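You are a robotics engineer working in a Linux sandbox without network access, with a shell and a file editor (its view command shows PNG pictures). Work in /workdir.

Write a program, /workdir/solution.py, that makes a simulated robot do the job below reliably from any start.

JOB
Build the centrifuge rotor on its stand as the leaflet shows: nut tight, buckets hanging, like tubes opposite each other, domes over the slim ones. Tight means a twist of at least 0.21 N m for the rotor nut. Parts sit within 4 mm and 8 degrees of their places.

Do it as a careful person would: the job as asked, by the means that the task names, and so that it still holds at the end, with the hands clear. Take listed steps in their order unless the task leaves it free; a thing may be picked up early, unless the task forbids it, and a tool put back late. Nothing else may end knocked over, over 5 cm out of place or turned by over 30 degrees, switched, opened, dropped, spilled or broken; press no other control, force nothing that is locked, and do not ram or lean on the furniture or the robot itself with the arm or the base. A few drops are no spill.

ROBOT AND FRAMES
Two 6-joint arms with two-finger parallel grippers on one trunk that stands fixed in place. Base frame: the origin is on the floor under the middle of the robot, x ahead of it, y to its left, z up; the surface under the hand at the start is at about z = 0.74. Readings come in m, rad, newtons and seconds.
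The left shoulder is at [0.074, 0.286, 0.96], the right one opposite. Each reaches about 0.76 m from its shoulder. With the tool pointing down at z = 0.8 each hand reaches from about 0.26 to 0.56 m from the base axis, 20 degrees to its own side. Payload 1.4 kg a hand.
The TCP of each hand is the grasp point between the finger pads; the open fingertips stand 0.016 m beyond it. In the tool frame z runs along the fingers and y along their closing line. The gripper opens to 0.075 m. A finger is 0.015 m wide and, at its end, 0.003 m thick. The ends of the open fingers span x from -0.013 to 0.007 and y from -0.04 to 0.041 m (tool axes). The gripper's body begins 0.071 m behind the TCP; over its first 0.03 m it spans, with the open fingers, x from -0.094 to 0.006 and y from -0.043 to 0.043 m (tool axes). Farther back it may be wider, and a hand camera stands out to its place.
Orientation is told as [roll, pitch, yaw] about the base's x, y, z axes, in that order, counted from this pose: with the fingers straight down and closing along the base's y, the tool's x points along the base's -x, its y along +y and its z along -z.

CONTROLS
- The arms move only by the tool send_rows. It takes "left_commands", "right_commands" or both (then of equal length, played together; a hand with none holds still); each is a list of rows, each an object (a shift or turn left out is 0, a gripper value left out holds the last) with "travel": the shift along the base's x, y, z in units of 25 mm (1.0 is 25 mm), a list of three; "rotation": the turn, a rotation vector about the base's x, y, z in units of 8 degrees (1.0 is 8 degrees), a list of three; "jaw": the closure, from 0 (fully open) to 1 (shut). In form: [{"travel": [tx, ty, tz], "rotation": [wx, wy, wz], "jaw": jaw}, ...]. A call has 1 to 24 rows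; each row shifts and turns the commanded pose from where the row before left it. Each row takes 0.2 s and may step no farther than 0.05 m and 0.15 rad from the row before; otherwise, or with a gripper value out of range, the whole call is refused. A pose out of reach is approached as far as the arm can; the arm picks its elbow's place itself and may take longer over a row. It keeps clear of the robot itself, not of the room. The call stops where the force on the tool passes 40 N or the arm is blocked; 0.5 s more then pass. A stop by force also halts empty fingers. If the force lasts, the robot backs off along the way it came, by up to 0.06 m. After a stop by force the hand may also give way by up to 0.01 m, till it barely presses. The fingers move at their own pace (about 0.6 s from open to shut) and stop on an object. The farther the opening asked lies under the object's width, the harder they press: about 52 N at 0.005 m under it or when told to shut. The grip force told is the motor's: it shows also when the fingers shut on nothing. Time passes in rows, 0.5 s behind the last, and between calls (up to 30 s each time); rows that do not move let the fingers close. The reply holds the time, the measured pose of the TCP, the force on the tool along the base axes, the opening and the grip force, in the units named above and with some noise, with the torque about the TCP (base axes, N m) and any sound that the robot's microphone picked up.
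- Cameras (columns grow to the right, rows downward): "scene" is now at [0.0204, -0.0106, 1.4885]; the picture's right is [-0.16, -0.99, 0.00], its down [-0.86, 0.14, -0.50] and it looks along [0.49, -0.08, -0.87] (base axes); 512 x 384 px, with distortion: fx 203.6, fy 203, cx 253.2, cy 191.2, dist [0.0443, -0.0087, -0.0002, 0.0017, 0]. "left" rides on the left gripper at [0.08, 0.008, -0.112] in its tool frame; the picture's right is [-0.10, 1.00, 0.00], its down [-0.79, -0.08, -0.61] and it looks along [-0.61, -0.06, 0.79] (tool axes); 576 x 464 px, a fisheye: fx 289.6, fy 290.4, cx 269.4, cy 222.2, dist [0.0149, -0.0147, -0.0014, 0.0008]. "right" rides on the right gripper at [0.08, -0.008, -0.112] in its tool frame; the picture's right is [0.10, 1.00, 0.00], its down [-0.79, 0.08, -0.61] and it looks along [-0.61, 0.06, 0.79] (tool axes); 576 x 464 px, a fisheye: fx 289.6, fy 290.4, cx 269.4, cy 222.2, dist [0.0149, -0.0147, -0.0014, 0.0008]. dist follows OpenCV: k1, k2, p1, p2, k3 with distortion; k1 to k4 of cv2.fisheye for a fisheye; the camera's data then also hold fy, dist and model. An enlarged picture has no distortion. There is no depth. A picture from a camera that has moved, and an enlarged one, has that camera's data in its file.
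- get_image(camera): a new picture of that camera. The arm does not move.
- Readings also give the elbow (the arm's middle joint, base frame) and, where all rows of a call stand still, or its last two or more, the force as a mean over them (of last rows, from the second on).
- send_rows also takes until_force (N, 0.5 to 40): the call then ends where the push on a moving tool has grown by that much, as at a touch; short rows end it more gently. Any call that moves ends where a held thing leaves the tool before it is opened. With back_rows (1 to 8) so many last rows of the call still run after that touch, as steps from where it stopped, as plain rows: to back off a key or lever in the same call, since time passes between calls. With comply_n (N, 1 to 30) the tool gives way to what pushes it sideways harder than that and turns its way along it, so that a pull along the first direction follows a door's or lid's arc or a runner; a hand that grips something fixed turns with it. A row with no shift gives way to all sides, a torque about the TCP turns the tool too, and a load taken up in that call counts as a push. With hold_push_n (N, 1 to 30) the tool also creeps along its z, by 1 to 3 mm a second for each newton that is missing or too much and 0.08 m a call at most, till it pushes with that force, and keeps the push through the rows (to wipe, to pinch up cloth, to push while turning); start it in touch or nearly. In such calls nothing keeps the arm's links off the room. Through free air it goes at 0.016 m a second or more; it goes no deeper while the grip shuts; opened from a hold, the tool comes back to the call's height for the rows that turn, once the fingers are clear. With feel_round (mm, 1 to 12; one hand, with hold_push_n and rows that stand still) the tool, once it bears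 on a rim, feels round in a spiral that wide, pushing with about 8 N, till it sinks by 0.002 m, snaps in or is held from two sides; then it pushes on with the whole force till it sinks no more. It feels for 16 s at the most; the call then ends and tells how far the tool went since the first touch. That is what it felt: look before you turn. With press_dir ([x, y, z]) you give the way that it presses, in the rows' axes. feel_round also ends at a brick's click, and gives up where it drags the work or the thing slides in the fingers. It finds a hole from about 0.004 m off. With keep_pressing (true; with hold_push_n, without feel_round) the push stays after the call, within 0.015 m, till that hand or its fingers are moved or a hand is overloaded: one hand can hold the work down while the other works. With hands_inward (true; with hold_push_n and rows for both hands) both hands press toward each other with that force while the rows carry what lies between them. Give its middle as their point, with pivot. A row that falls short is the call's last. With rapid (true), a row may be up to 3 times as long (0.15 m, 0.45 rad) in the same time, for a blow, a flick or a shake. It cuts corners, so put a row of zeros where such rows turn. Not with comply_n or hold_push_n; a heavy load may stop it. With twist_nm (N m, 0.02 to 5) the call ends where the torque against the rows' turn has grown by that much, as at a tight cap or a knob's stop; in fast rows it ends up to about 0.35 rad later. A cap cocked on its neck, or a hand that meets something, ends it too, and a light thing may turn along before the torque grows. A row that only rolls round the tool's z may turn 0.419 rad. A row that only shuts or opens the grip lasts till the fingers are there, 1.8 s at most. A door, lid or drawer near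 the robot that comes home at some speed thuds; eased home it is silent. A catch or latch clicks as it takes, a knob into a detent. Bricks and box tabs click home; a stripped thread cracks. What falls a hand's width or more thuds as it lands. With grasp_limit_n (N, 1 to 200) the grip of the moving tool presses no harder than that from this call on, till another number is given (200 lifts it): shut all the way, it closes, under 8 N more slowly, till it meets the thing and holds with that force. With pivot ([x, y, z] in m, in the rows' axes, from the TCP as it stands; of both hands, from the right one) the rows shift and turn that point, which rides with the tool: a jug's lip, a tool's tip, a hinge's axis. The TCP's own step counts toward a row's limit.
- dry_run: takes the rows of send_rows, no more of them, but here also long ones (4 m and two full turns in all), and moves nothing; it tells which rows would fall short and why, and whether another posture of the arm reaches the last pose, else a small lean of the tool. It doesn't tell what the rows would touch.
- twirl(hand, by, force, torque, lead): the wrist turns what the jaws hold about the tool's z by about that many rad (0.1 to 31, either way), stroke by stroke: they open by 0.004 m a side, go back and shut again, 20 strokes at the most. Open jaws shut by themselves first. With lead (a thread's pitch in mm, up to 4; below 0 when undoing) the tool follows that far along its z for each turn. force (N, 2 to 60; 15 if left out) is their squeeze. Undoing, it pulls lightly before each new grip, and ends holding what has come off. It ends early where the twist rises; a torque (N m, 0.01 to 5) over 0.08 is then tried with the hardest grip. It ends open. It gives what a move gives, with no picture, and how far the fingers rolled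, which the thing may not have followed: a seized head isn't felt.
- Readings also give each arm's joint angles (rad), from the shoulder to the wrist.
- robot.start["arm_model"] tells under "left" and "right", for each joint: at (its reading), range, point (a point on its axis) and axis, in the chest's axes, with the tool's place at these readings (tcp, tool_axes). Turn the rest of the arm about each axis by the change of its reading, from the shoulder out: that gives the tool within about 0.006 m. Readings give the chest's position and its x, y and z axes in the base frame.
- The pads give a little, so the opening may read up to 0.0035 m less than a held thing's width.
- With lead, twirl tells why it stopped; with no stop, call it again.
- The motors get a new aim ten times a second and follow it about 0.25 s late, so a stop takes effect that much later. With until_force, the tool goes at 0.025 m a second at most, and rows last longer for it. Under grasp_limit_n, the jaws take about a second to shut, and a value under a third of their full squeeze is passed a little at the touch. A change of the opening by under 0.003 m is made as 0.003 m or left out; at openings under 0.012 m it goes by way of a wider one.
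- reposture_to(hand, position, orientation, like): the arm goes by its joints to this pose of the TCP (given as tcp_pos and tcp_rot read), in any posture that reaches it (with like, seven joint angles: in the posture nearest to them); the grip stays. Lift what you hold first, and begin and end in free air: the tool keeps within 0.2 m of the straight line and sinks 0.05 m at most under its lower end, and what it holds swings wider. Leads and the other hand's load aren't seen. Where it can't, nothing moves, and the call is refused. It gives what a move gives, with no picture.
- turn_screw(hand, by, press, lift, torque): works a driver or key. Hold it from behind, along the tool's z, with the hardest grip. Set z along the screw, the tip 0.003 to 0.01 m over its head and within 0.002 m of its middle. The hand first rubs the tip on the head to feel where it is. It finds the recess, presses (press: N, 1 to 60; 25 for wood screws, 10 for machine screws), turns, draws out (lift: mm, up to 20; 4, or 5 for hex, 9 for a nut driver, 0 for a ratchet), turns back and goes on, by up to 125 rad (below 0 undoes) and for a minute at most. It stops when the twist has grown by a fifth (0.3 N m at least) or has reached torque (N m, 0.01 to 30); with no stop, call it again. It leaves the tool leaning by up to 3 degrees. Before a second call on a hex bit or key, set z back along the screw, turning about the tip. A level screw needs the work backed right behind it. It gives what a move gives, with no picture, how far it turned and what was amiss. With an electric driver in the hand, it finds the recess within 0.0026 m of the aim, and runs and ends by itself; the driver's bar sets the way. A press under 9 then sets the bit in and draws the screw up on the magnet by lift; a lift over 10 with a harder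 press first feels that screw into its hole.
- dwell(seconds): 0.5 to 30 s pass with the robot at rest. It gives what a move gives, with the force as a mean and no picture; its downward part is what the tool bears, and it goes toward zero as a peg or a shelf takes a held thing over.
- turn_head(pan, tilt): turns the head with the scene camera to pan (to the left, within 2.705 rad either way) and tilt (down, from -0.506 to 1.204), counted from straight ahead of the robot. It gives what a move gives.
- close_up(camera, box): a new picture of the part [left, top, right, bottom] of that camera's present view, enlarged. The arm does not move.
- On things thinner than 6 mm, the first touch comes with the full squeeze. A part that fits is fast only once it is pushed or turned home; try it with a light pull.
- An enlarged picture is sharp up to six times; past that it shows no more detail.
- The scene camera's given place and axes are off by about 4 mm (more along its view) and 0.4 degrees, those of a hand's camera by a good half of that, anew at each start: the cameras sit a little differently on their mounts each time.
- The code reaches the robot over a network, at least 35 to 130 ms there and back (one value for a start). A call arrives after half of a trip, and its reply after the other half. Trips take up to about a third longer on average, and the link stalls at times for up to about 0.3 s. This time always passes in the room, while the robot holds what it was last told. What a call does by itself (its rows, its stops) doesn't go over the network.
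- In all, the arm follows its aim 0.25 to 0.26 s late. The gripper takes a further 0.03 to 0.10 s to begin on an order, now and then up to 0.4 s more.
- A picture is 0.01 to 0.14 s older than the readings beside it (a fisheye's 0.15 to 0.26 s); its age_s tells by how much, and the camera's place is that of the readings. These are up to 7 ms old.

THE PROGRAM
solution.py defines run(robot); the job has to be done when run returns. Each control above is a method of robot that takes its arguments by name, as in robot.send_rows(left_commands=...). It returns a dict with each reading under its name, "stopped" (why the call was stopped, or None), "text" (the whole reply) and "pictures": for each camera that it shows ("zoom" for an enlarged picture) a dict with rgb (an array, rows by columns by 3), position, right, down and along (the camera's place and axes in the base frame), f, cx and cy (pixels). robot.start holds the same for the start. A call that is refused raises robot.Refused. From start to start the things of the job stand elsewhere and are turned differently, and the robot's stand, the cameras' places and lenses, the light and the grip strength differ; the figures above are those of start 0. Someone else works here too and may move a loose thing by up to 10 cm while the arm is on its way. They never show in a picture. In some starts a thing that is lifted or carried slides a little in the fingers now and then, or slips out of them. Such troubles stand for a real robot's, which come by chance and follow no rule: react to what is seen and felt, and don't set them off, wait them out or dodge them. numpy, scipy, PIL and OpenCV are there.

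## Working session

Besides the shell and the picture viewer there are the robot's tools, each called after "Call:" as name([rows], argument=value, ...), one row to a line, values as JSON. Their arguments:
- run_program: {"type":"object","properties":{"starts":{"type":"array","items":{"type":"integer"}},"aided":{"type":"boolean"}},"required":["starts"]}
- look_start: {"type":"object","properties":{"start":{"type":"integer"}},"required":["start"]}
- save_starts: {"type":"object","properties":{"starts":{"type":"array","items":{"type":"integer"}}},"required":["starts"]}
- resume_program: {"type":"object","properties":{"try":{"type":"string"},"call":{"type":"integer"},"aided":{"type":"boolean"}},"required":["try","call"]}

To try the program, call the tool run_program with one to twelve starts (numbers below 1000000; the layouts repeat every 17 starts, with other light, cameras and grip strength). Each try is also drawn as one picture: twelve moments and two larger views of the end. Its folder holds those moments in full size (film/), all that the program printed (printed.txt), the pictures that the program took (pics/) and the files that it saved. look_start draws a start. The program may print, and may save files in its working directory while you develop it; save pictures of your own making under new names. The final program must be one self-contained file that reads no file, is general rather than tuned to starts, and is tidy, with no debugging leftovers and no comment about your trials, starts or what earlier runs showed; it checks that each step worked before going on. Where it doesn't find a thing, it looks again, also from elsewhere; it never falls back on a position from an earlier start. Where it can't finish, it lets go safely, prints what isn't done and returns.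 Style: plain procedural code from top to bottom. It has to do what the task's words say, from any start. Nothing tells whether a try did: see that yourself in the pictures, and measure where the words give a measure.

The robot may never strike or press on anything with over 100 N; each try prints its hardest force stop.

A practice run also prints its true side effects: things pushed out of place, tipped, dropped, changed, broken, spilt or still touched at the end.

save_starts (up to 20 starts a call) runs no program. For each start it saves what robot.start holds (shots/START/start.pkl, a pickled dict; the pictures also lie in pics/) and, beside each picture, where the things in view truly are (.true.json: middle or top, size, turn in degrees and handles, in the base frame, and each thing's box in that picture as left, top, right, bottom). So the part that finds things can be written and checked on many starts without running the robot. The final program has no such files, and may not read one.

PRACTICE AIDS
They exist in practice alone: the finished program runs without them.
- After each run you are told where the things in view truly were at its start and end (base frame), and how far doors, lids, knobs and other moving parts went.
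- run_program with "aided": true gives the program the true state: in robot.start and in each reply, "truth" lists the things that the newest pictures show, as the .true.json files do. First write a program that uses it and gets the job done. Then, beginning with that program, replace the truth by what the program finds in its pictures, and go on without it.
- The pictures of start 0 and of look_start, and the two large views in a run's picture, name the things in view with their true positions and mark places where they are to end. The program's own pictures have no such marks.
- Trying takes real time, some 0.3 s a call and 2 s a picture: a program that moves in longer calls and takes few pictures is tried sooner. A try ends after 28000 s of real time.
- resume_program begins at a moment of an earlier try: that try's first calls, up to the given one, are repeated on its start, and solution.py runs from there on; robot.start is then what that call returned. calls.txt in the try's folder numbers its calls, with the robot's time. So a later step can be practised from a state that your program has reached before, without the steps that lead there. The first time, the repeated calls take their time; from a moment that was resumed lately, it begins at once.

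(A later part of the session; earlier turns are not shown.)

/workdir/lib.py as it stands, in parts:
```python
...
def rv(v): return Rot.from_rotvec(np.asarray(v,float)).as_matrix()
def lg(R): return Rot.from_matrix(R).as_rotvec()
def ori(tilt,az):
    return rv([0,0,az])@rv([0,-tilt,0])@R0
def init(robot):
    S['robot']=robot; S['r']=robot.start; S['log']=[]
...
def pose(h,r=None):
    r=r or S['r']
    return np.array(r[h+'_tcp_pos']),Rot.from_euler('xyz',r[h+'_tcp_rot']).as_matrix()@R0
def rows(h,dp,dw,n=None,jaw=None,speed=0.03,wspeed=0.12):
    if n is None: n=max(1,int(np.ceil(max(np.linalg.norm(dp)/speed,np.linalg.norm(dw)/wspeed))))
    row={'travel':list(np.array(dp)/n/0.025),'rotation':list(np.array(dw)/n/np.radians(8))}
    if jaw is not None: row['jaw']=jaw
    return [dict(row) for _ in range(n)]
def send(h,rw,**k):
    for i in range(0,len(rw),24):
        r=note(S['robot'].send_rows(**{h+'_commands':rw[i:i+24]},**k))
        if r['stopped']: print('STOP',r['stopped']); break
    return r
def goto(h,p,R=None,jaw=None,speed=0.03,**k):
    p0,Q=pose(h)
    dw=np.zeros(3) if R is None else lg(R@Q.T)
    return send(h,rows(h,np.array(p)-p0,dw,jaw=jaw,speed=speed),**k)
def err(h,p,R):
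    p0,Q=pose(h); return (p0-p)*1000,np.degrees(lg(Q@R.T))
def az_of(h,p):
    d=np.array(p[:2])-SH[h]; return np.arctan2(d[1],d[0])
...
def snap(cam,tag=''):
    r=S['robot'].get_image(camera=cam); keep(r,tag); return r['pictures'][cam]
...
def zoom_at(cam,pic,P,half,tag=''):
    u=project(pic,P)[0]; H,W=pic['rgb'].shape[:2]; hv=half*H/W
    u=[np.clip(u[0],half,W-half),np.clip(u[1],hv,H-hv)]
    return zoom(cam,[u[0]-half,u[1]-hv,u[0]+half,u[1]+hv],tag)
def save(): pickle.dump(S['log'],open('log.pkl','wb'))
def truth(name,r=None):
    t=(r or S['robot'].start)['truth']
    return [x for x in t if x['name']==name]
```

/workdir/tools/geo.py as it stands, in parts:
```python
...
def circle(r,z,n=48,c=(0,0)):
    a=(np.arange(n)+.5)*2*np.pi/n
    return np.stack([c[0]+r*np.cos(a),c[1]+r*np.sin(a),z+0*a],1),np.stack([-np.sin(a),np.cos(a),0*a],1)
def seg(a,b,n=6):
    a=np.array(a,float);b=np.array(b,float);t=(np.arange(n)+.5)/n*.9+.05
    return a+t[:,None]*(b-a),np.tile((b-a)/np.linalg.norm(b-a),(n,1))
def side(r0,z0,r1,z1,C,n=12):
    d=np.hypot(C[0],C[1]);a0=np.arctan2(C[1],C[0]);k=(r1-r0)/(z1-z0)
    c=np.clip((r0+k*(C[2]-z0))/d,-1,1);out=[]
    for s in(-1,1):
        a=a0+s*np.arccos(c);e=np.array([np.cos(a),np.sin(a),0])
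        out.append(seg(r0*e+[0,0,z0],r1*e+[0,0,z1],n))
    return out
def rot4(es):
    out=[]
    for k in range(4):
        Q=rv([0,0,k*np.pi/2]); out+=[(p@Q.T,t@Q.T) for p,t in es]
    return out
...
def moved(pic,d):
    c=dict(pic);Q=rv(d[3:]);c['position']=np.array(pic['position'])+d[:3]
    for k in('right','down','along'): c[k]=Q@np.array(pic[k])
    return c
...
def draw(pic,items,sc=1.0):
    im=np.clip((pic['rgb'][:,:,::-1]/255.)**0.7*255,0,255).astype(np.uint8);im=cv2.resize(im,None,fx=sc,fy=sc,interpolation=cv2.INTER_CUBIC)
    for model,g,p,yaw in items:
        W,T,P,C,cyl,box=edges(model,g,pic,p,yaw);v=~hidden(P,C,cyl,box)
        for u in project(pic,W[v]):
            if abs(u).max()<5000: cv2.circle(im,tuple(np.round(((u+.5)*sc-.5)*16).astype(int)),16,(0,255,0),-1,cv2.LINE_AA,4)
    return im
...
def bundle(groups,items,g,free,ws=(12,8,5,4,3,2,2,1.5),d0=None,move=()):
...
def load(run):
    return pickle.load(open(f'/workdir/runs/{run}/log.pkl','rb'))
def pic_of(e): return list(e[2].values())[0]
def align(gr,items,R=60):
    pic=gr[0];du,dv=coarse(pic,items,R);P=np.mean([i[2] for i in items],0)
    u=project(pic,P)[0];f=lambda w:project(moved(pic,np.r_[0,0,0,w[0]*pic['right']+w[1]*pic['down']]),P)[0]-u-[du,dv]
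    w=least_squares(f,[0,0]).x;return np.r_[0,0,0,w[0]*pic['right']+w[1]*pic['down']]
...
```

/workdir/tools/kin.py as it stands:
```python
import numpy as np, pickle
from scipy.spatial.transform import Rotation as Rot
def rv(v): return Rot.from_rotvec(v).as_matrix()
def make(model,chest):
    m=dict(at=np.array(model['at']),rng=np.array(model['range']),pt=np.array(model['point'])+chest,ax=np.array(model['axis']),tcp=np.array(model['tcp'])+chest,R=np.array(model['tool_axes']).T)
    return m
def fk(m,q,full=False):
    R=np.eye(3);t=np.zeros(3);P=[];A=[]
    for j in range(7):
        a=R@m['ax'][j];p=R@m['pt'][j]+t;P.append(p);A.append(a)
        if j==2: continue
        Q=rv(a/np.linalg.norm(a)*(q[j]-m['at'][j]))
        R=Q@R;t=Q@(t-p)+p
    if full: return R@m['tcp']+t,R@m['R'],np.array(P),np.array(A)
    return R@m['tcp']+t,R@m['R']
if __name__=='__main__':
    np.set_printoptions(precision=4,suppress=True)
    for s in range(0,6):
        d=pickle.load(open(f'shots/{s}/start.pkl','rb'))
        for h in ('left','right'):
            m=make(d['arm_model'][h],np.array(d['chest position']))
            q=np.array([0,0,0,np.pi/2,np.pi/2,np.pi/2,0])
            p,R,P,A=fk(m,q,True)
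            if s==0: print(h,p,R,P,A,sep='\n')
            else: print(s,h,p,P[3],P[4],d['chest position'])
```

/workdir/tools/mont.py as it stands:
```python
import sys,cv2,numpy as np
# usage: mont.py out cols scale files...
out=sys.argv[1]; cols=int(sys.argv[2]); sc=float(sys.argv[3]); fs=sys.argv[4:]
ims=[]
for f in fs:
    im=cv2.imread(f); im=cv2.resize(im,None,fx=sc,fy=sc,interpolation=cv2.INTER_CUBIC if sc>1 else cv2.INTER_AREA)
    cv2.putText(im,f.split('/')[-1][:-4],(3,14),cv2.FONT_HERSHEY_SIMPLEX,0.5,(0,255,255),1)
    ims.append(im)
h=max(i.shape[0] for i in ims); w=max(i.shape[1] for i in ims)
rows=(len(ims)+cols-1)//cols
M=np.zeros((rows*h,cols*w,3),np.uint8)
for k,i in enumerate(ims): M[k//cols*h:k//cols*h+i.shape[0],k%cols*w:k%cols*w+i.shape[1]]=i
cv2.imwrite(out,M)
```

View /workdir/view/a.png

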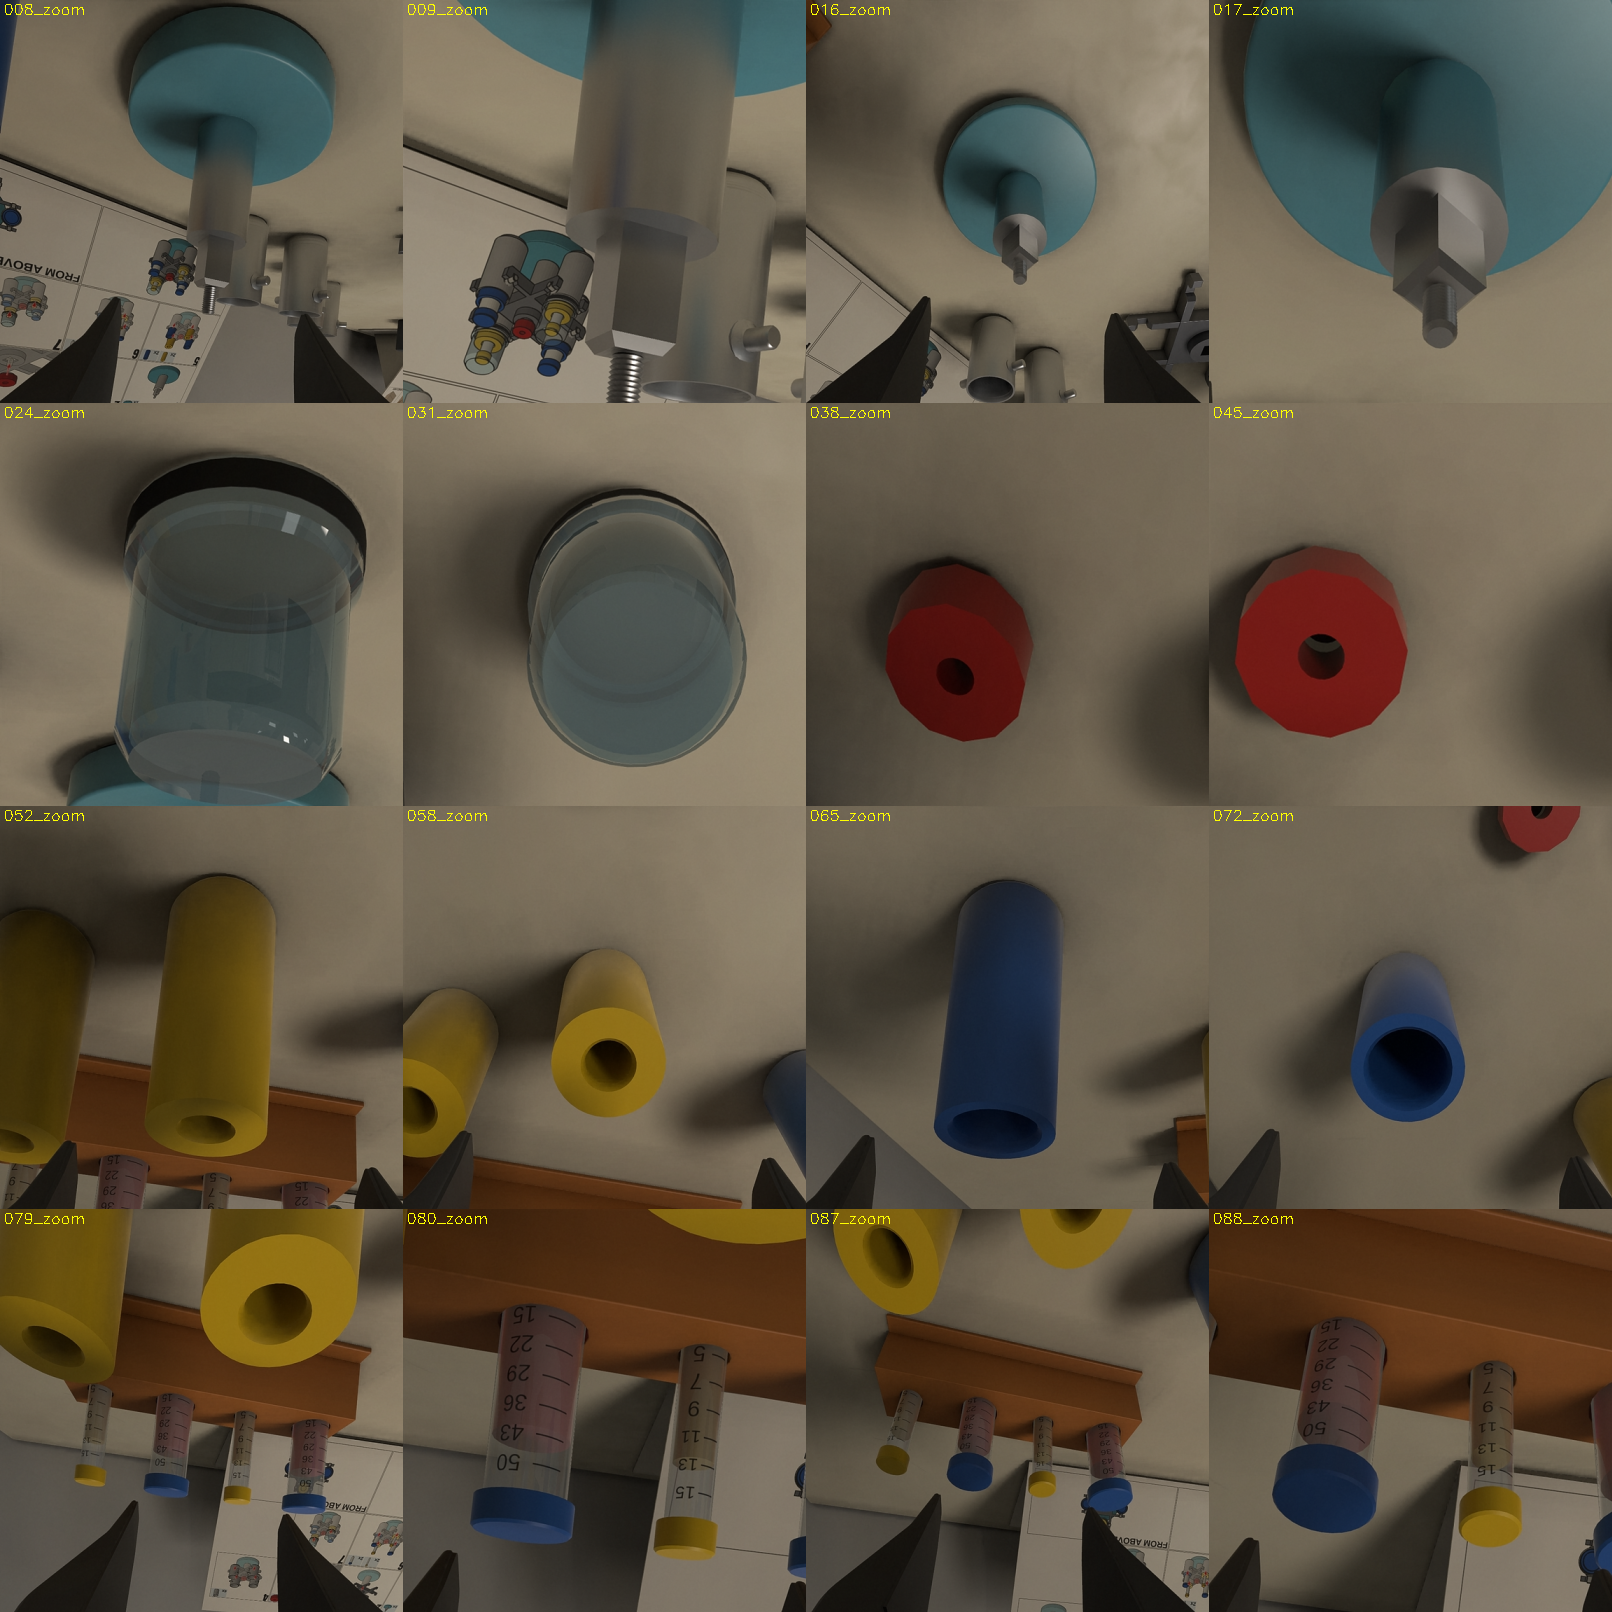

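```bash
cd /workdir; cat >> tools/geo.py <<'E'
def stand(g,C):
    q,z2,z3,z4=g['q'],g['z2'],g['z3'],g['z4'];q2=g['q2']
    es=[circle(g['R'],0.0005,60),circle(g['R'],g['z1'],60),circle(g['r'],g['z1'],24),circle(g['r'],z2,24)]+side(g['R'],0,g['R'],g['z1'],C,4)+side(g['r'],g['z1'],g['r'],z2,C,12)
    es+=rot4([seg([q,q,z2],[q,q,z3],8),seg([q,-q,z3],[q,q,z3],5),seg([q,-q,z2],[q,q,z2],5),seg([q2,-q2,z4],[q2,q2,z4],5)])+side(g['s'],z4,g['s'],g['z5']-0.001,C,6)+[circle(g['s']*.7,g['z5'],12)]
    return es,[(g['R'],0,g['z1']),(g['r'],0,z2),(g['s'],z4,g['z5']-0.0005)],[([-q,-q,z2],[q,q,z3]),([-q2,-q2,z3],[q2,q2,z4])]
def bucket(g,C):
    R,H=g['bR'],g['bH'];es=[circle(R,H),circle(g['br'],H),circle(R,0.0005)]+side(R,0,R,H,C,14)
    Q=rv([-np.pi/2,0,0])
    for s in(1,-1):
        Q=rv([-s*np.pi/2,0,0]);o=np.array([0,0,g['pz']]);Cl=(C-o)@Q
        for p,t in[circle(g['pr'],g['pl']-0.0005,16),circle(g['cr'],g['cl'],16)]+side(g['pr'],g['cl'],g['pr'],g['pl']-0.001,Cl,5): es.append((p@Q.T+o,t@Q.T))
    return es,[(R,0,H)],[([-g['pr']*.8,-g['pl']+.001,g['pz']-g['pr']*.8],[g['pr']*.8,g['pl']-.001,g['pz']+g['pr']*.8])]
def adapter(key):
    def f(g,C):
        R,H=g['aR'],g['aH'];return [circle(R,H),circle(g[key],H),circle(g['a0'],0.0003)]+side(R,0.005,R,H,C,14),[(R,0.004,H),(g['a0'],0,H)],[]
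    return f
def dome(g,C):
    return [circle(g['dR'],0.0003),circle(g['dR'],g['dh']),circle(g['dr'],g['dz']),circle(g['dt'],g['dH'])]+side(g['dR'],0,g['dR'],g['dh'],C,3)+side(g['dr'],g['dh']+.005,g['dr'],g['dz'],C,10),[(g['dR'],0,g['dh'])],[]
def nut(g,C):
    R=g['nR'];return [circle(R,g['nH']),circle(R,g['n0']),circle(g['nr'],g['nH'],16)]+side(R,g['n0'],R,g['nH'],C,4),[(R,g['n0'],g['nH'])],[]
def tube(k):
    def f(g,C):
        R,r,z=g[k+'R'],g[k+'r'],g[k+'z'];return [circle(R,0.121),circle(R,z)]+side(R,z,R,0.121,C,4)+side(r,0.06,r,z,C,12),[(R,z,0.121),(r,0,z)],[]
    return f
def mm(g,ks=None): return {k:round(float(g[k])*1000,2) for k in (ks or g)}
def grid(ims,cols):
    h=max(i.shape[0] for i in ims);w=max(i.shape[1] for i in ims);M=np.zeros((-(-len(ims)//cols)*h,cols*w,3),np.uint8)
    for k,i in enumerate(ims): M[k//cols*h:k//cols*h+i.shape[0],k%cols*w:k%cols*w+i.shape[1]]=i
    return M
def grouped(L):
    out=[]
    for e in L:
        if 'zoom' not in e[2]: out.append((e[0],[]))
        out[-1][1].append(pic_of(e))
    return out
G=dict(R=.06,z1=.020,r=.017,z2=.085,q=.0078,z3=.110,q2=.0055,z4=.113,s=.003,z5=.129,bR=.025,bH=.088,br=.0228,pz=.066,pr=.004,pl=.039,cr=.008,cl=.027,aR=.0215,aH=.095,a0=.019,yr=.0095,ur=.0165,dR=.028,dh=.008,dr=.026,dz=.055,dt=.021,dH=.06,nR=.014,nH=.016,n0=.002,nr=.0035,wR=.0175,wr=.0145,wz=.11,sR=.011,sr=.008,sz=.11)
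E
cat > tools/g2.py <<'E'
from geo import *
A=grouped(load('004_start0'));B=grouped(load('006_start0'))
g=dict(G);ims=[]
T=lambda x,y:np.array([x,y,.74])
st=(stand,T(.485,-.025),np.radians(-75))
bk=[(bucket,T(.575,.184),np.radians(-85)),(bucket,T(.598,.105),np.radians(-92)),(bucket,T(.628,.271),np.radians(-71)),(bucket,T(.66,.364),np.radians(-120))]
groups=[A[5][1],B[0][1],B[1][1]]
items=[st]
d0=[align(gr,[(m,g,p,y) for m,p,y in items]) for gr in groups]
_,_,d=bundle(groups,items,g,[],ws=(12,8,6),d0=d0)
free=['z1','r','z2','q','z3','q2','z4','s','z5']
g,_,d=bundle(groups,items,g,free,d0=d,ws=(10,8,5,5,4,3,2,2))
print(mm(g,free));print(d[:,:3]*1000,np.degrees(d[:,3:]))
ims+=[draw(moved(groups[i][j],d[i]),[(m,g,p,y) for m,p,y in items],0.9) for i,j in[(0,2),(1,2),(2,2)]]
groups=[A[3][1],A[4][1]];items=bk
d0=[align(gr,[(m,g,p,y) for m,p,y in items]) for gr in groups]
_,_,d=bundle(groups,items,g,[],ws=(12,8,6),d0=d0)
free=['bR','br','pz','pr','pl','cr','cl']
g,items,d=bundle(groups,items,g,free,d0=d,ws=(8,5,5,4,3,2,2),move=[1,2,3])
print(mm(g,free));print(d[:,:3]*1000,np.degrees(d[:,3:]))
ims+=[draw(moved(groups[i][j],d[i]),[(m,g,p,y) for m,p,y in items],0.9) for i,j in[(0,0),(0,1),(1,1)]]
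cv2.imwrite('view/a.png',grid(ims,3))
E
python3 tools/g2.py
```

```text
n 1699 med 0.8685603129032557
n 1618 med 0.34281780480787216
{'z1': 19.57, 'r': 17.96, 'z2': 86.06, 'q': 8.07, 'z3': 111.22, 'q2': 6.08, 'z4': 114.28, 's': 3.96, 'z5': 130.37}
[[-0.5149  6.1664  0.8426]
 [ 8.6805 -9.1353 -1.9121]
 [10.7155 -7.7403 -1.9521]] [[ 3.212  -1.7238 -0.7954]
 [-2.6384  0.2763  1.672 ]
 [-0.7348  1.0451  1.9893]]
n 2120 med 1.2259724354773223
n 2056 med 0.4303990339361121
{'bR': 25.13, 'br': 23.21, 'pz': 67.62, 'pr': 4.11, 'pl': 39.66, 'cr': 4.9, 'cl': 27.1}
[[-3.8449  1.8033  0.9759]
 [-4.0556  2.3976 -0.8463]] [[ 3.0687 -0.4568 -1.2176]
 [ 3.226  -0.3687 -0.1639]]
```

View /workdir/view/a.png

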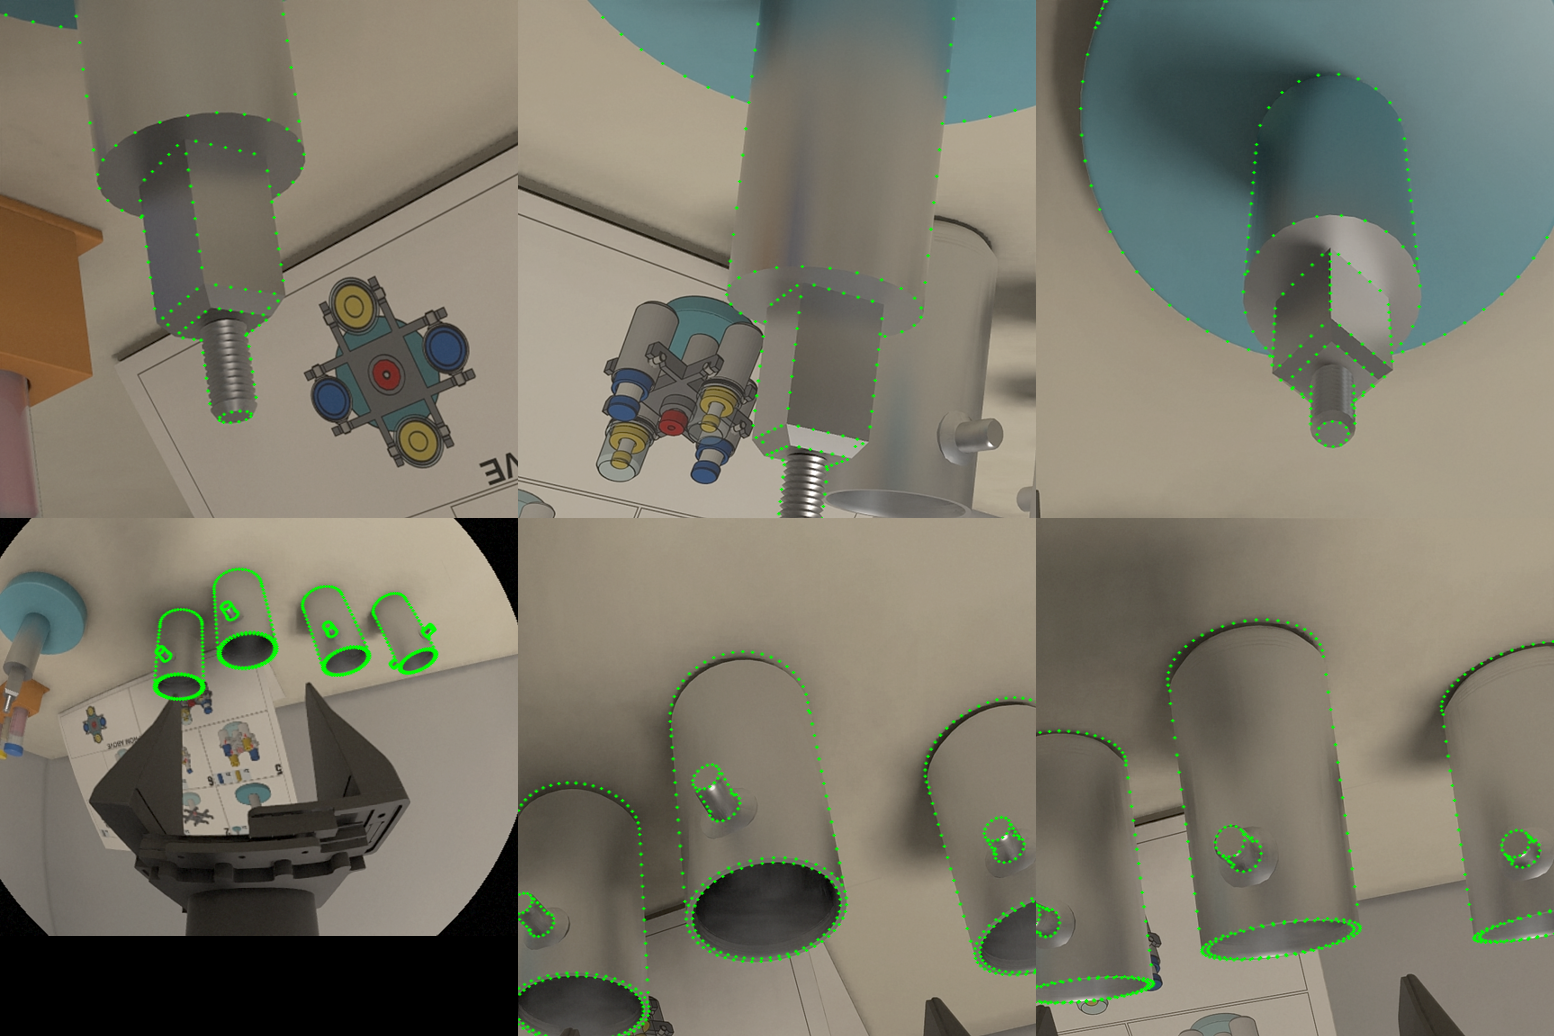

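```bash
cd /workdir; cat > tools/g3.py <<'E'
from geo import *
B=grouped(load('006_start0'))
g=dict(G);g.update(z1=.0195,r=.018,q=.008,q2=.006,s=.004);ims=[]
T=lambda x,y:np.array([x,y,.74])
items=[(stand,T(.485,-.025),np.radians(-75)),(dome,T(.344,-.126),0),(dome,T(.308,-.282),0),(adapter('yr'),T(.424,-.282),0),(adapter('yr'),T(.457,-.355),0),(adapter('ur'),T(.452,-.164),0),(adapter('ur'),T(.359,-.448),0),(tube('w'),T(.57,-.194),0),(tube('s'),T(.57,-.252),0),(tube('w'),T(.569,-.31),0),(tube('s'),T(.569,-.368),0),(nut,T(.29,-.357),0)]
groups=[b[1] for b in B]
d0=[]
for gr in groups:
    e=np.r_[.009,-.008,-.002,np.radians([-1.7,.6,1.8])]
    d=align([moved(gr[0],e)],[(m,g,p,y) for m,p,y in items[:-1]],30);d0.append(e+d)
_,_,d=bundle([gr[:1] for gr in groups],items[:-1],g,[],ws=(8,6,4,3),d0=d0)
print(np.hstack([d[:,:3]*1000,np.degrees(d[:,3:])]))
c=moved(groups[5][1],d[5]);u=np.array([1321-1209,656-403])/.7
ray=c['along']+c['right']*(u[0]-c['cx'])/c['f']+c['down']*(u[1]-c['cy'])/c['f'];P=c['position']+ray*(0.757-c['position'][2])/ray[2];print(P)
items[-1]=(nut,T(*P[:2]),0)
free=[k for k in g if k[0] in 'ayudnws' and k not in('aH','dH','s')]
g,items,d=bundle(groups,items,g,free,d0=d,ws=(5.9,5,4,3,2),move=[11])
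print(mm(g,free))
pickle.dump((g,d,[i[1:] for i in items]),open('view/g3.pkl','wb'))
ims+=[draw(moved(groups[i][j],d[i]),[(m,g,p,y) for m,p,y in items],0.7) for i,j in[(2,1),(3,1),(4,1),(5,1),(6,1),(7,1),(8,1),(9,1),(10,1),(10,2),(11,1),(11,2)]]
cv2.imwrite('view/a.png',grid(ims,4))
E
time python3 tools/g3.py
cat > solution.py <<'E'
import sys; sys.path.insert(0,'/workdir')
from lib import *
def run(robot):
    init(robot)
    h='left'
    goto('right',[0.28,-0.45,1.0],ori(0,0))
    st=np.array([0.485,-0.025,0.74]); az=az_of(h,st); R=ori(0.7,az); e=np.array([np.cos(az),np.sin(az),0])
    goto(h,st-0.07*e+[0,0,0.2],R,jaw=1)
    r=goto(h,st-0.05*e+[0,0,0.075],R)
    snap(h)
    for k in range(8):
        r=send(h,rows(h,e*0.01,np.zeros(3)),until_force=15)
        print(r['stopped'],r['left_tcp_pos'],r['left_contact_force'],truth('rotor stand',r) if 'truth' in r else None)
        if r['stopped']: break
    snap(h)
    goto(h,st-0.07*e+[0,0,0.2],R)
    # side views of the left hand, for its shape
    goto(h,[0.36,0.08,0.95],ori(0,0),jaw=0)
    goto('right',[0.36,-0.12,0.97],ori(0.9,np.pi/2))
    print(err('right',[0.36,-0.12,0.97],ori(0.9,np.pi/2)))
    pic=snap('right'); zoom_at('right',pic,[0.34,0.08,1.02],130)
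    save()
E
```

```text
n 11112 med 0.5501322883673048
[[ 10.5689 -20.9518  -2.7521  -2.9338   0.3423   7.5495]
 [ 11.4205  -7.6448  -3.4949  -0.757    0.9256   2.625 ]
 [ 10.3735 -10.1125  -3.3466  -1.9886   0.2843   2.6271]
 [ 10.367   -9.5378  -1.8323  -0.1392   1.4092   2.8263]
 [  3.3327  -8.3008  -3.4754  -0.6834   1.4696   2.9122]
 [  1.4993  -7.0246  -2.5173   1.105    0.7267   2.6623]
 [  5.0634  -9.4883  -2.9065  -1.0362   1.3115   2.5833]
 [  5.617   -8.1513  -1.2326   0.7073   1.4661   2.88  ]
 [  0.536   -4.9429  -3.7471  -0.1181   1.6218   2.6656]
 [  0.0588  -6.8008  -1.8673   1.4878   0.7831   2.6502]
 [  5.5    -10.5392  -2.4501  -1.7479   1.8116   2.1659]
 [  5.1398  -9.7522  -2.7485  -0.6215   1.6669   2.7773]]
[ 0.3017 -0.3711  0.757 ]
n 14775 med 0.43223760395778754
{'aR': 21.38, 'a0': 20.03, 'yr': 10.38, 'ur': 16.48, 'dR': 28.8, 'dh': 8.05, 'dr': 25.52, 'dz': 55.58, 'dt': 22.06, 'nR': 15.7, 'nH': 18.74, 'n0': 4.77, 'nr': 4.25, 'wR': 17.28, 'wr': 13.52, 'wz': 111.06, 'sR': 10.84, 'sr': 7.92, 'sz': 110.99}
real	1m40.083s
user	1m48.255s
sys	0m0.475s
```

View /workdir/view/a.png

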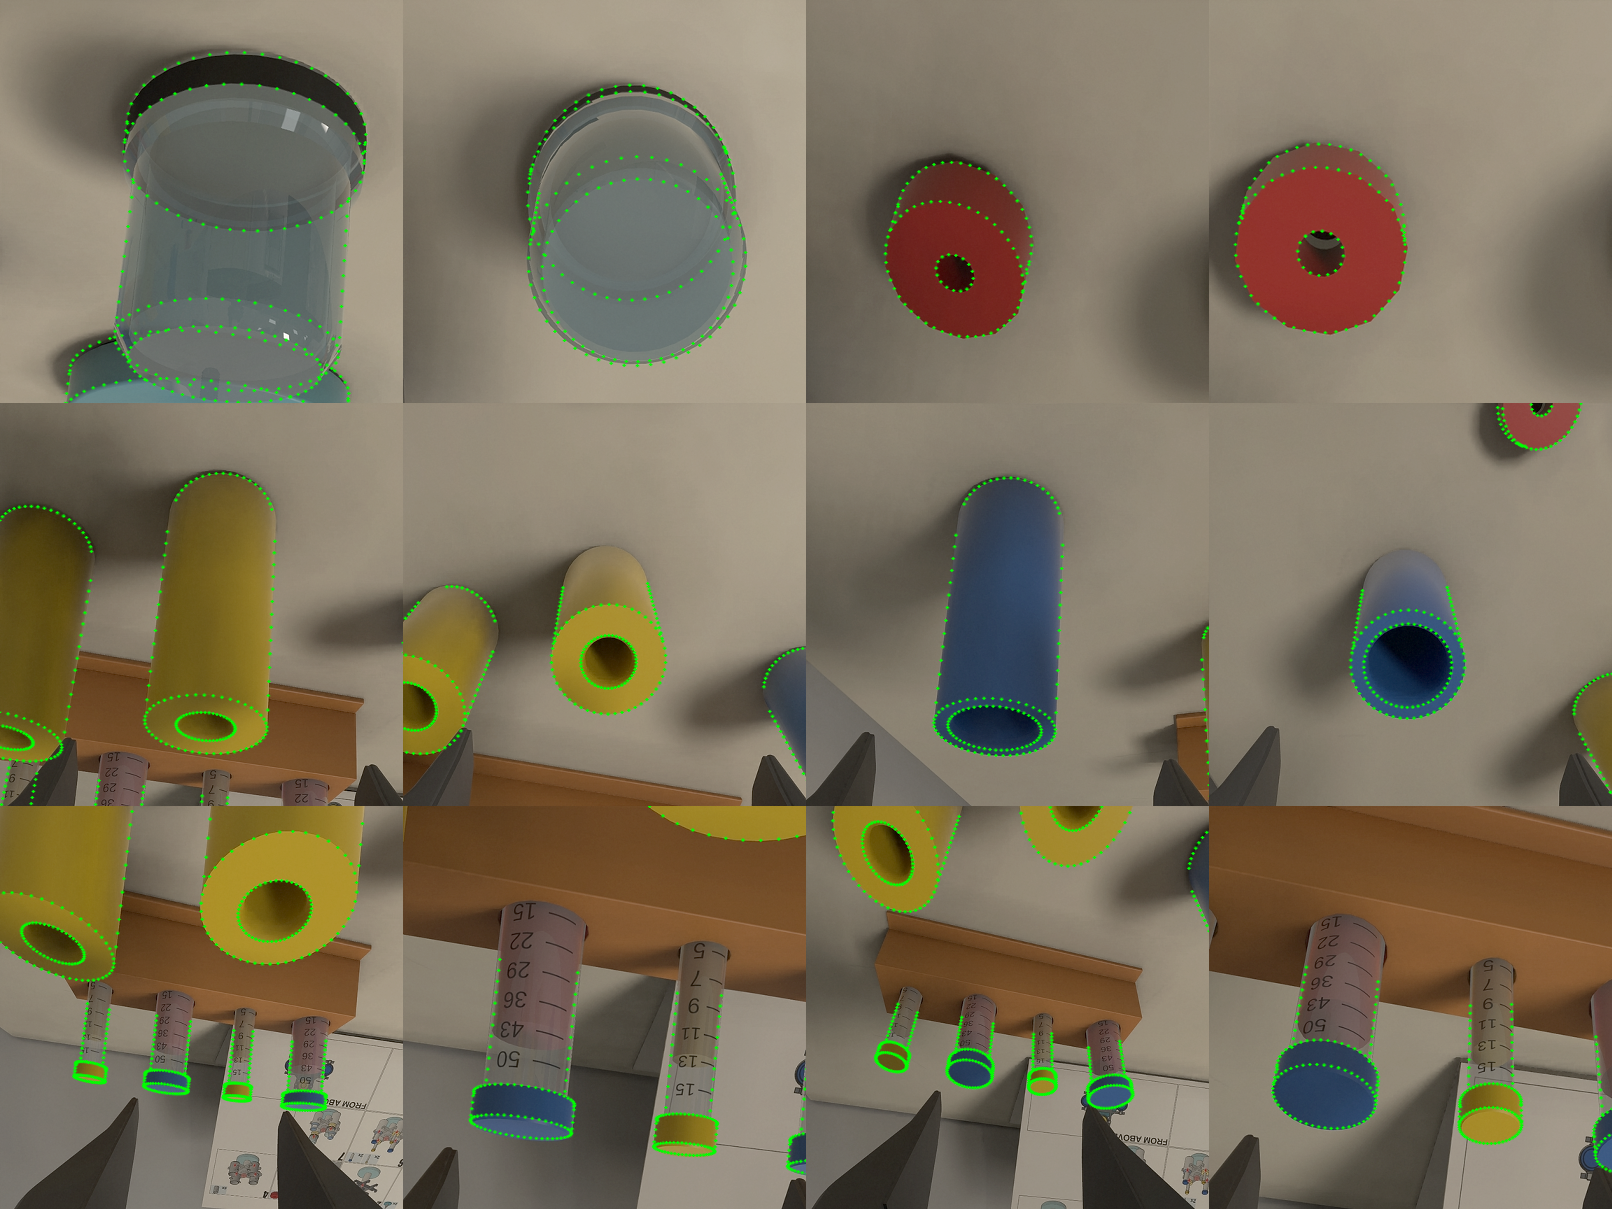

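Call:
run_program(starts=[0], aided=true)

```text
start 0: the program ran to its end; ended at 22 s after 18 calls; force stops 0; side effects: none; picture: runs/007_start0/film.png
truly, at the start (base frame, m): rotor stand middle [0.485, -0.025, 0.804], turned -75.0 degrees; rotor yoke middle [0.391, 0.235, 0.755], turned -115.0 degrees; rotor bucket middle [0.66, 0.364, 0.784], turned -120.0 degrees; blue tube adapter middle [0.452, -0.164, 0.787], turned -77.0 degrees; wide spin tube middle [0.57, -0.194, 0.803], turned -90.0 degrees; rotor bucket middle [0.628, 0.271, 0.784], turned -71.0 degrees; yellow tube adapter middle [0.457, -0.355, 0.787], turned -83.0 degrees; slim spin tube middle [0.57, -0.252, 0.803], turned -90.0 degrees; aerosol dome middle [0.344, -0.126, 0.77], turned -54.0 degrees; rotor bucket middle [0.575, 0.184, 0.784], turned -85.0 degrees; blue tube adapter middle [0.359, -0.448, 0.787], turned -124.0 degrees; wide spin tube middle [0.569, -0.31, 0.803], turned -90.0 degrees; rotor bucket middle [0.598, 0.105, 0.784], turned -92.0 degrees; yellow tube adapter middle [0.424, -0.282, 0.787], turned -92.0 degrees; slim spin tube middle [0.569, -0.368, 0.803], turned -90.0 degrees; aerosol dome middle [0.308, -0.282, 0.77], turned -98.0 degrees
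truly, at the end (base frame, m): rotor stand middle [0.485, -0.026, 0.804], turned -74.0 degrees; rotor yoke middle [0.391, 0.235, 0.755], turned -115.0 degrees; rotor bucket middle [0.66, 0.364, 0.784], turned -120.0 degrees; blue tube adapter middle [0.452, -0.164, 0.787], turned -77.0 degrees; rotor bucket middle [0.628, 0.271, 0.784], turned -71.0 degrees; yellow tube adapter middle [0.457, -0.355, 0.787], turned -83.0 degrees; slim spin tube middle [0.57, -0.252, 0.803], turned -90.0 degrees; aerosol dome middle [0.344, -0.126, 0.77], turned -54.0 degrees; rotor bucket middle [0.575, 0.184, 0.784], turned -85.0 degrees; blue tube adapter middle [0.359, -0.448, 0.787], turned -124.0 degrees; wide spin tube middle [0.569, -0.31, 0.803], turned -90.0 degrees; rotor bucket middle [0.598, 0.105, 0.784], turned -92.0 degrees; yellow tube adapter middle [0.424, -0.282, 0.787], turned -92.0 degrees; slim spin tube middle [0.569, -0.368, 0.803], turned -90.0 degrees; aerosol dome middle [0.308, -0.282, 0.77], turned -98.0 degrees; rotor nut middle [0.3, -0.371, 0.749], turned -31.0 degrees
None [0.4524, 0.0001, 0.8181] [-1.6, 1.4, -0.8] [{'name': 'rotor stand', 'centre': [0.485, -0.025, 0.804], 'size': [0.12, 0.12, 0.129], 'yaw': -75.0, 'tilt': 0, 'foot_top_z': [0.74, 0.869]}]
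None [0.458, -0.005, 0.817] [-1.5, 1.4, 1.3] [{'name': 'rotor stand', 'centre': [0.485, -0.025, 0.804], 'size': [0.12, 0.12, 0.129], 'yaw': -75.0, 'tilt': 0, 'foot_top_z': [0.74, 0.869]}]
None [0.4588, -0.005, 0.8143] [-3.3, 2.8, 1.1] [{'name': 'rotor stand', 'centre': [0.485, -0.025, 0.804], 'size': [0.12, 0.12, 0.129], 'yaw': -75.0, 'tilt': 0, 'foot_top_z': [0.74, 0.869]}]
None [0.459, -0.0047, 0.8145] [-7.8, 6.6, 6.4] [{'name': 'rotor stand', 'centre': [0.485, -0.025, 0.804], 'size': [0.12, 0.12, 0.129], 'yaw': -75.0, 'tilt': 0, 'foot_top_z': [0.74, 0.869]}]
None [0.4586, -0.0051, 0.8148] [-10.9, 7.3, 8.9] [{'name': 'rotor stand', 'centre': [0.485, -0.025, 0.804], 'size': [0.12, 0.12, 0.129], 'yaw': -75.0, 'tilt': 0, 'foot_top_z': [0.74, 0.869]}]
None [0.4585, -0.0052, 0.8153] [-13.1, 9.2, 10.2] [{'name': 'rotor stand', 'centre': [0.485, -0.025, 0.804], 'size': [0.12, 0.12, 0.129], 'yaw': -75.0, 'tilt': 0, 'foot_top_z': [0.74, 0.869]}]
None [0.4579, -0.0058, 0.8156] [-16.8, 11.5, 12.7] [{'name': 'rotor stand', 'centre': [0.485, -0.026, 0.804], 'size': [0.12, 0.12, 0.129], 'yaw': -75.0, 'tilt': 0, 'foot_top_z': [0.74, 0.869]}]
None [0.4587, -0.0051, 0.8162] [-17.1, 11.6, 12.7] [{'name': 'rotor stand', 'centre': [0.486, -0.026, 0.805], 'size': [0.12, 0.12, 0.129], 'yaw': -75.0, 'tilt': 0, 'foot_top_z': [0.74, 0.869]}]
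(array([ 0.7,  1.3, -1.1]), array([-0.1665,  0.6081, -0.2576]))
```

```bash
cd /workdir
P=runs/007_start0/pics; ls $P/*.png; python3 tools/mont.py view/a.png 2 1.3 $(ls $P/*.png | tail -2)
```

```text
runs/007_start0/pics/000_left.png
runs/007_start0/pics/000_right.png
runs/007_start0/pics/000_scene.png
runs/007_start0/pics/005_left.png
runs/007_start0/pics/015_left.png
runs/007_start0/pics/020_right.png
runs/007_start0/pics/021_zoom.png
```

View /workdir/view/a.png

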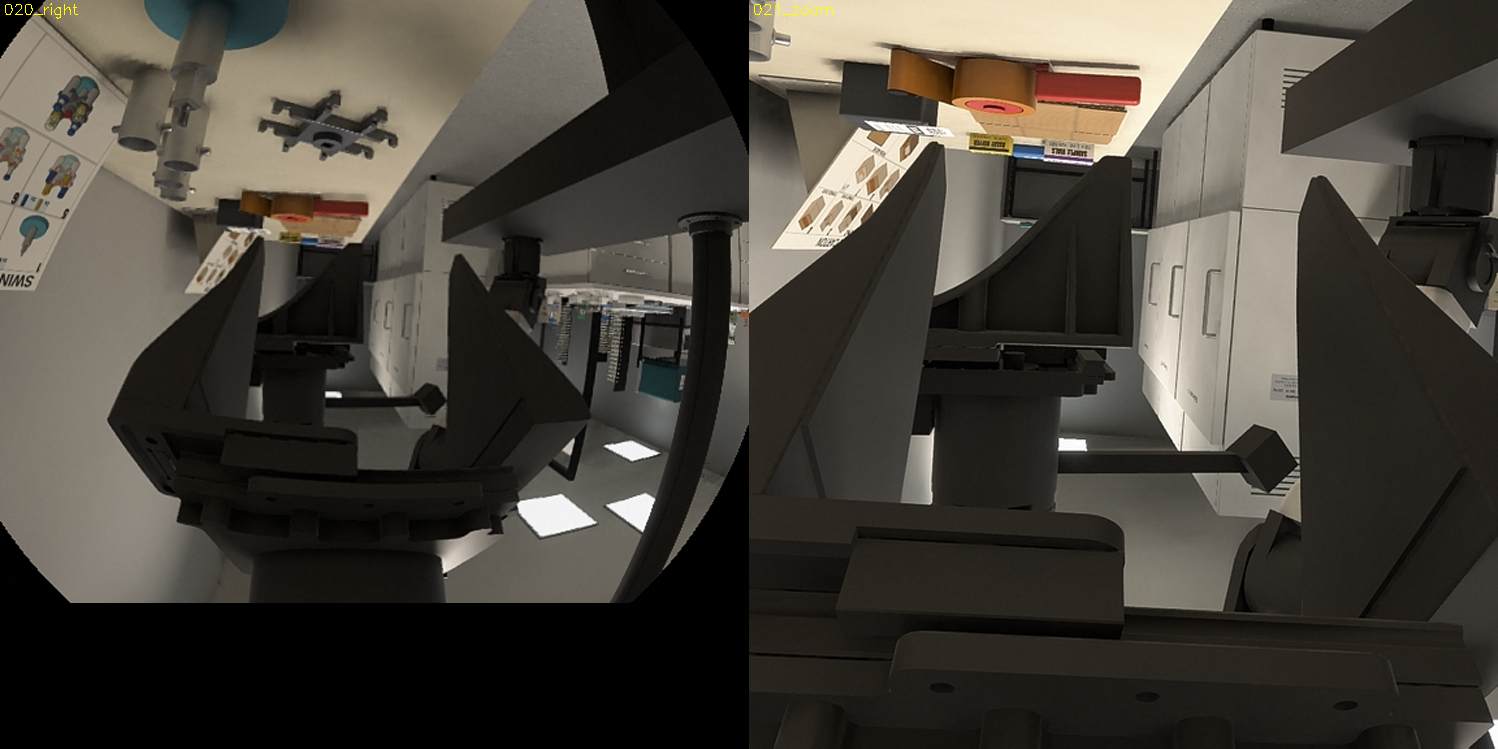

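```bash
cd /workdir; cat > tools/e1.py <<'E'
from geo import *
import kin
g,d,its=pickle.load(open('view/g3.pkl','rb'))
L=[e for e in load('006_start0') if 'zoom' not in e[2]]
s=pickle.load(open('shots/0/start.pkl','rb'));m=kin.make(s['arm_model']['right'],np.array(s['chest position']))
D=[]
for e,dd in zip(L,d):
    q=np.array(e[1]['right_joint angles']);pic=pic_of(e);p,R,P,A=kin.fk(m,q,True)
    Rc=np.array([pic['right'],pic['down'],pic['along']]).T
    pr,Rr=pose('right',e[1])
    print(q,(p-pr)*1000,(pic['position']-pr)@Rr*1000,np.degrees(lg(Rr.T@Rc)),pic['age_s'])
    J=np.vstack([np.cross(A,pic['position']-P).T,A.T])[:,[0,1,3,4,5,6]]
    D.append((J,dd,Rc,q))
D=D[1:]
for J,dd,Rc,q in D: print(np.degrees(np.linalg.solve(J,dd)))
W=np.diag([1e3]*3+[300]*3)
for mount in(0,1):
    A=np.vstack([W@np.hstack([J,mount*np.kron(np.eye(2),Rc)]) for J,dd,Rc,q in D]+[np.diag([20]*6+[400]*3+[250]*3)]);b=np.concatenate([W@dd for J,dd,Rc,q in D]+[np.zeros(12)])
    x=np.linalg.lstsq(A,b)[0];print(np.degrees(x[:6]),x[6:9]*1000,np.degrees(x[9:]));r=(b-A@x)[:-12].reshape(-1,6);r[:,3:]*=57.3/300;print(r)
E
python3 tools/e1.py
```

```text
[ 0.572  0.182  0.     2.224 -0.159  1.567 -0.002] [-0.4101 -0.4005 -0.9858] [  79.6507   -6.8933 -112.4176] [-30.5307 -27.6741  81.0012] 0.246
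[ 0.567  0.974  0.     0.525  1.449  1.508 -0.298] [-0.3227  0.1501 -0.2197] [  79.6258   -6.6103 -111.9661] [-30.436  -27.7258  81.0245] 0.253
[ 0.555 -0.241  0.     2.73  -0.052  1.58   0.009] [-0.3668  0.1933  0.0104] [  80.0026   -6.7224 -112.4383] [-30.4639 -27.7425  81.0274] 0.224
[0.552 0.447 0.    1.653 1.044 1.573 0.003] [-0.0263 -0.2087  0.0529] [  79.8969   -6.9615 -112.1471] [-30.5122 -27.7529  81.0478] 0.239
[-0.002 -0.578  0.     2.459  0.752  1.655  0.075] [ 0.0119  0.0115 -0.0696] [  80.5126   -7.1124 -112.7558] [-30.5695 -27.8177  81.0075] 0.239
[-0.23   0.166  0.     2.112  0.864  1.569 -0.007] [-0.2235  0.1062 -0.3309] [  80.3721   -7.5532 -112.1763] [-30.5281 -27.8411  81.0396] 0.229
[ 0.054 -0.108  0.     2.402  0.234  1.571  0.   ] [-0.184   0.0193 -0.246 ] [  80.1917   -6.9684 -112.6834] [-30.5653 -27.8023  81.0117] 0.244
[0.051 0.527 0.    1.374 1.237 1.576 0.   ] [-0.002   0.2541  0.0445] [  80.4988   -7.2279 -111.9073] [-30.5009 -27.8381  81.0378] 0.231
[-0.463 -0.234  0.     2.505  0.265  1.569  0.003] [-0.4663  0.0002 -0.6518] [  80.2712   -7.5472 -112.8767] [-30.5975 -27.8406  80.9963] 0.244
[-0.461  0.401  0.     1.56   1.176  1.573 -0.005] [ 0.1653 -0.638   0.2402] [  80.5119   -7.5222 -111.8464] [-30.6164 -27.844   81.0539] 0.231
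[ 0.037  0.108  0.     2.285 -0.155  1.567  0.002] [-0.4756 -0.2025 -0.5939] [  79.8916   -6.8841 -112.8378] [-30.4675 -27.7941  81.0075] 0.223
[ 0.038  0.401  0.     1.557  0.691  1.573 -0.005] [-0.3081 -0.3729 -0.5327] [  80.1343   -7.222  -112.2903] [-30.5197 -27.8338  81.0402] 0.235
[-1.0927  3.0225 -4.5778  2.8015 -0.8123 -3.8068]
[-2.3142  2.8397 -0.6578 -1.0117 -1.98   -4.8264]
[-1.2398  1.3607 -0.8294  0.5267 -0.5631 -4.1989]
[-0.9993  1.9165  0.2228 -0.967  -1.2941 -3.7539]
[-0.3831  1.3956 -0.5448  0.1362 -0.9357 -3.0498]
[-1.0062  2.2418 -0.9813  0.0654 -1.2121 -3.4483]
[-0.4194  1.7031 -1.6596  1.1712 -0.7649 -3.2987]
[-0.0107  2.149  -0.363  -0.3949 -0.8917 -2.5751]
[-0.3508  1.177  -0.5859  0.597  -1.0999 -2.9722]
[-0.9182  2.216  -1.9541  1.4888 -1.249  -3.1969]
[-0.6484  2.4093 -2.5741  2.0544 -1.0506 -3.2947]
[-0.7578  1.4783 -0.8047  0.538  -0.9742 -3.4498] [0. 0. 0.] [0. 0. 0.]
[[ 2.4697 -2.1744  3.6275 -0.1985 -0.1119 -0.0165]
 [ 4.8353 -3.9262 -3.655  -0.0917 -0.0906  0.1438]
 [ 2.2157 -3.4806  0.5511 -0.2689 -0.3441  0.268 ]
 [ 1.314  -0.7032 -5.3352  0.1317 -0.0139  0.1789]
 [ 0.2112  1.9095 -1.1143 -0.0887 -0.2092 -0.0253]
 [ 1.9612 -0.4806 -1.8767  0.1889  0.1246 -0.1127]
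 [ 1.0714  1.8404  2.2753 -0.2086 -0.0083  0.1866]
 [ 1.963   3.3123 -3.6307  0.4658 -0.03   -0.019 ]
 [ 0.2445  3.1427  0.8304  0.1037 -0.0789 -0.07  ]
 [ 2.7043  0.1094  0.8824  0.3485  0.5534 -0.101 ]
 [ 2.4272  1.1178  2.5345  0.1149  0.6826  0.0088]]
[-0.5933  0.3494 -0.2759  0.8567 -0.8782 -3.2868] [-1.41   -1.0171  4.9681] [0.3534 0.0727 0.0571]
[[ 2.7552 -3.4058  1.1677 -0.0511 -0.1248 -0.0137]
 [ 2.6454 -4.5927 -2.4748 -0.1203 -0.1993  0.1302]
 [ 2.9184 -2.7849  0.9253 -0.1955 -0.3914  0.2683]
 [ 0.483   0.5483 -2.1288  0.0476 -0.0727  0.1892]
 [ 1.2138  2.1235  0.8086 -0.0675 -0.2963 -0.0263]
 [ 0.4687 -0.1715 -1.1647  0.1306  0.042  -0.1206]
 [ 2.3068  2.0568  2.1606 -0.167  -0.0847  0.1885]
 [ 0.8225  4.4123 -2.263   0.3751 -0.0738 -0.0277]
 [ 1.5662  2.72    1.3241  0.1039 -0.1676 -0.0696]
 [ 0.5159  0.1267 -1.0441  0.2478  0.4697 -0.1348]
 [ 1.7464  1.0906  1.0048  0.0756  0.6017  0.0089]]
```

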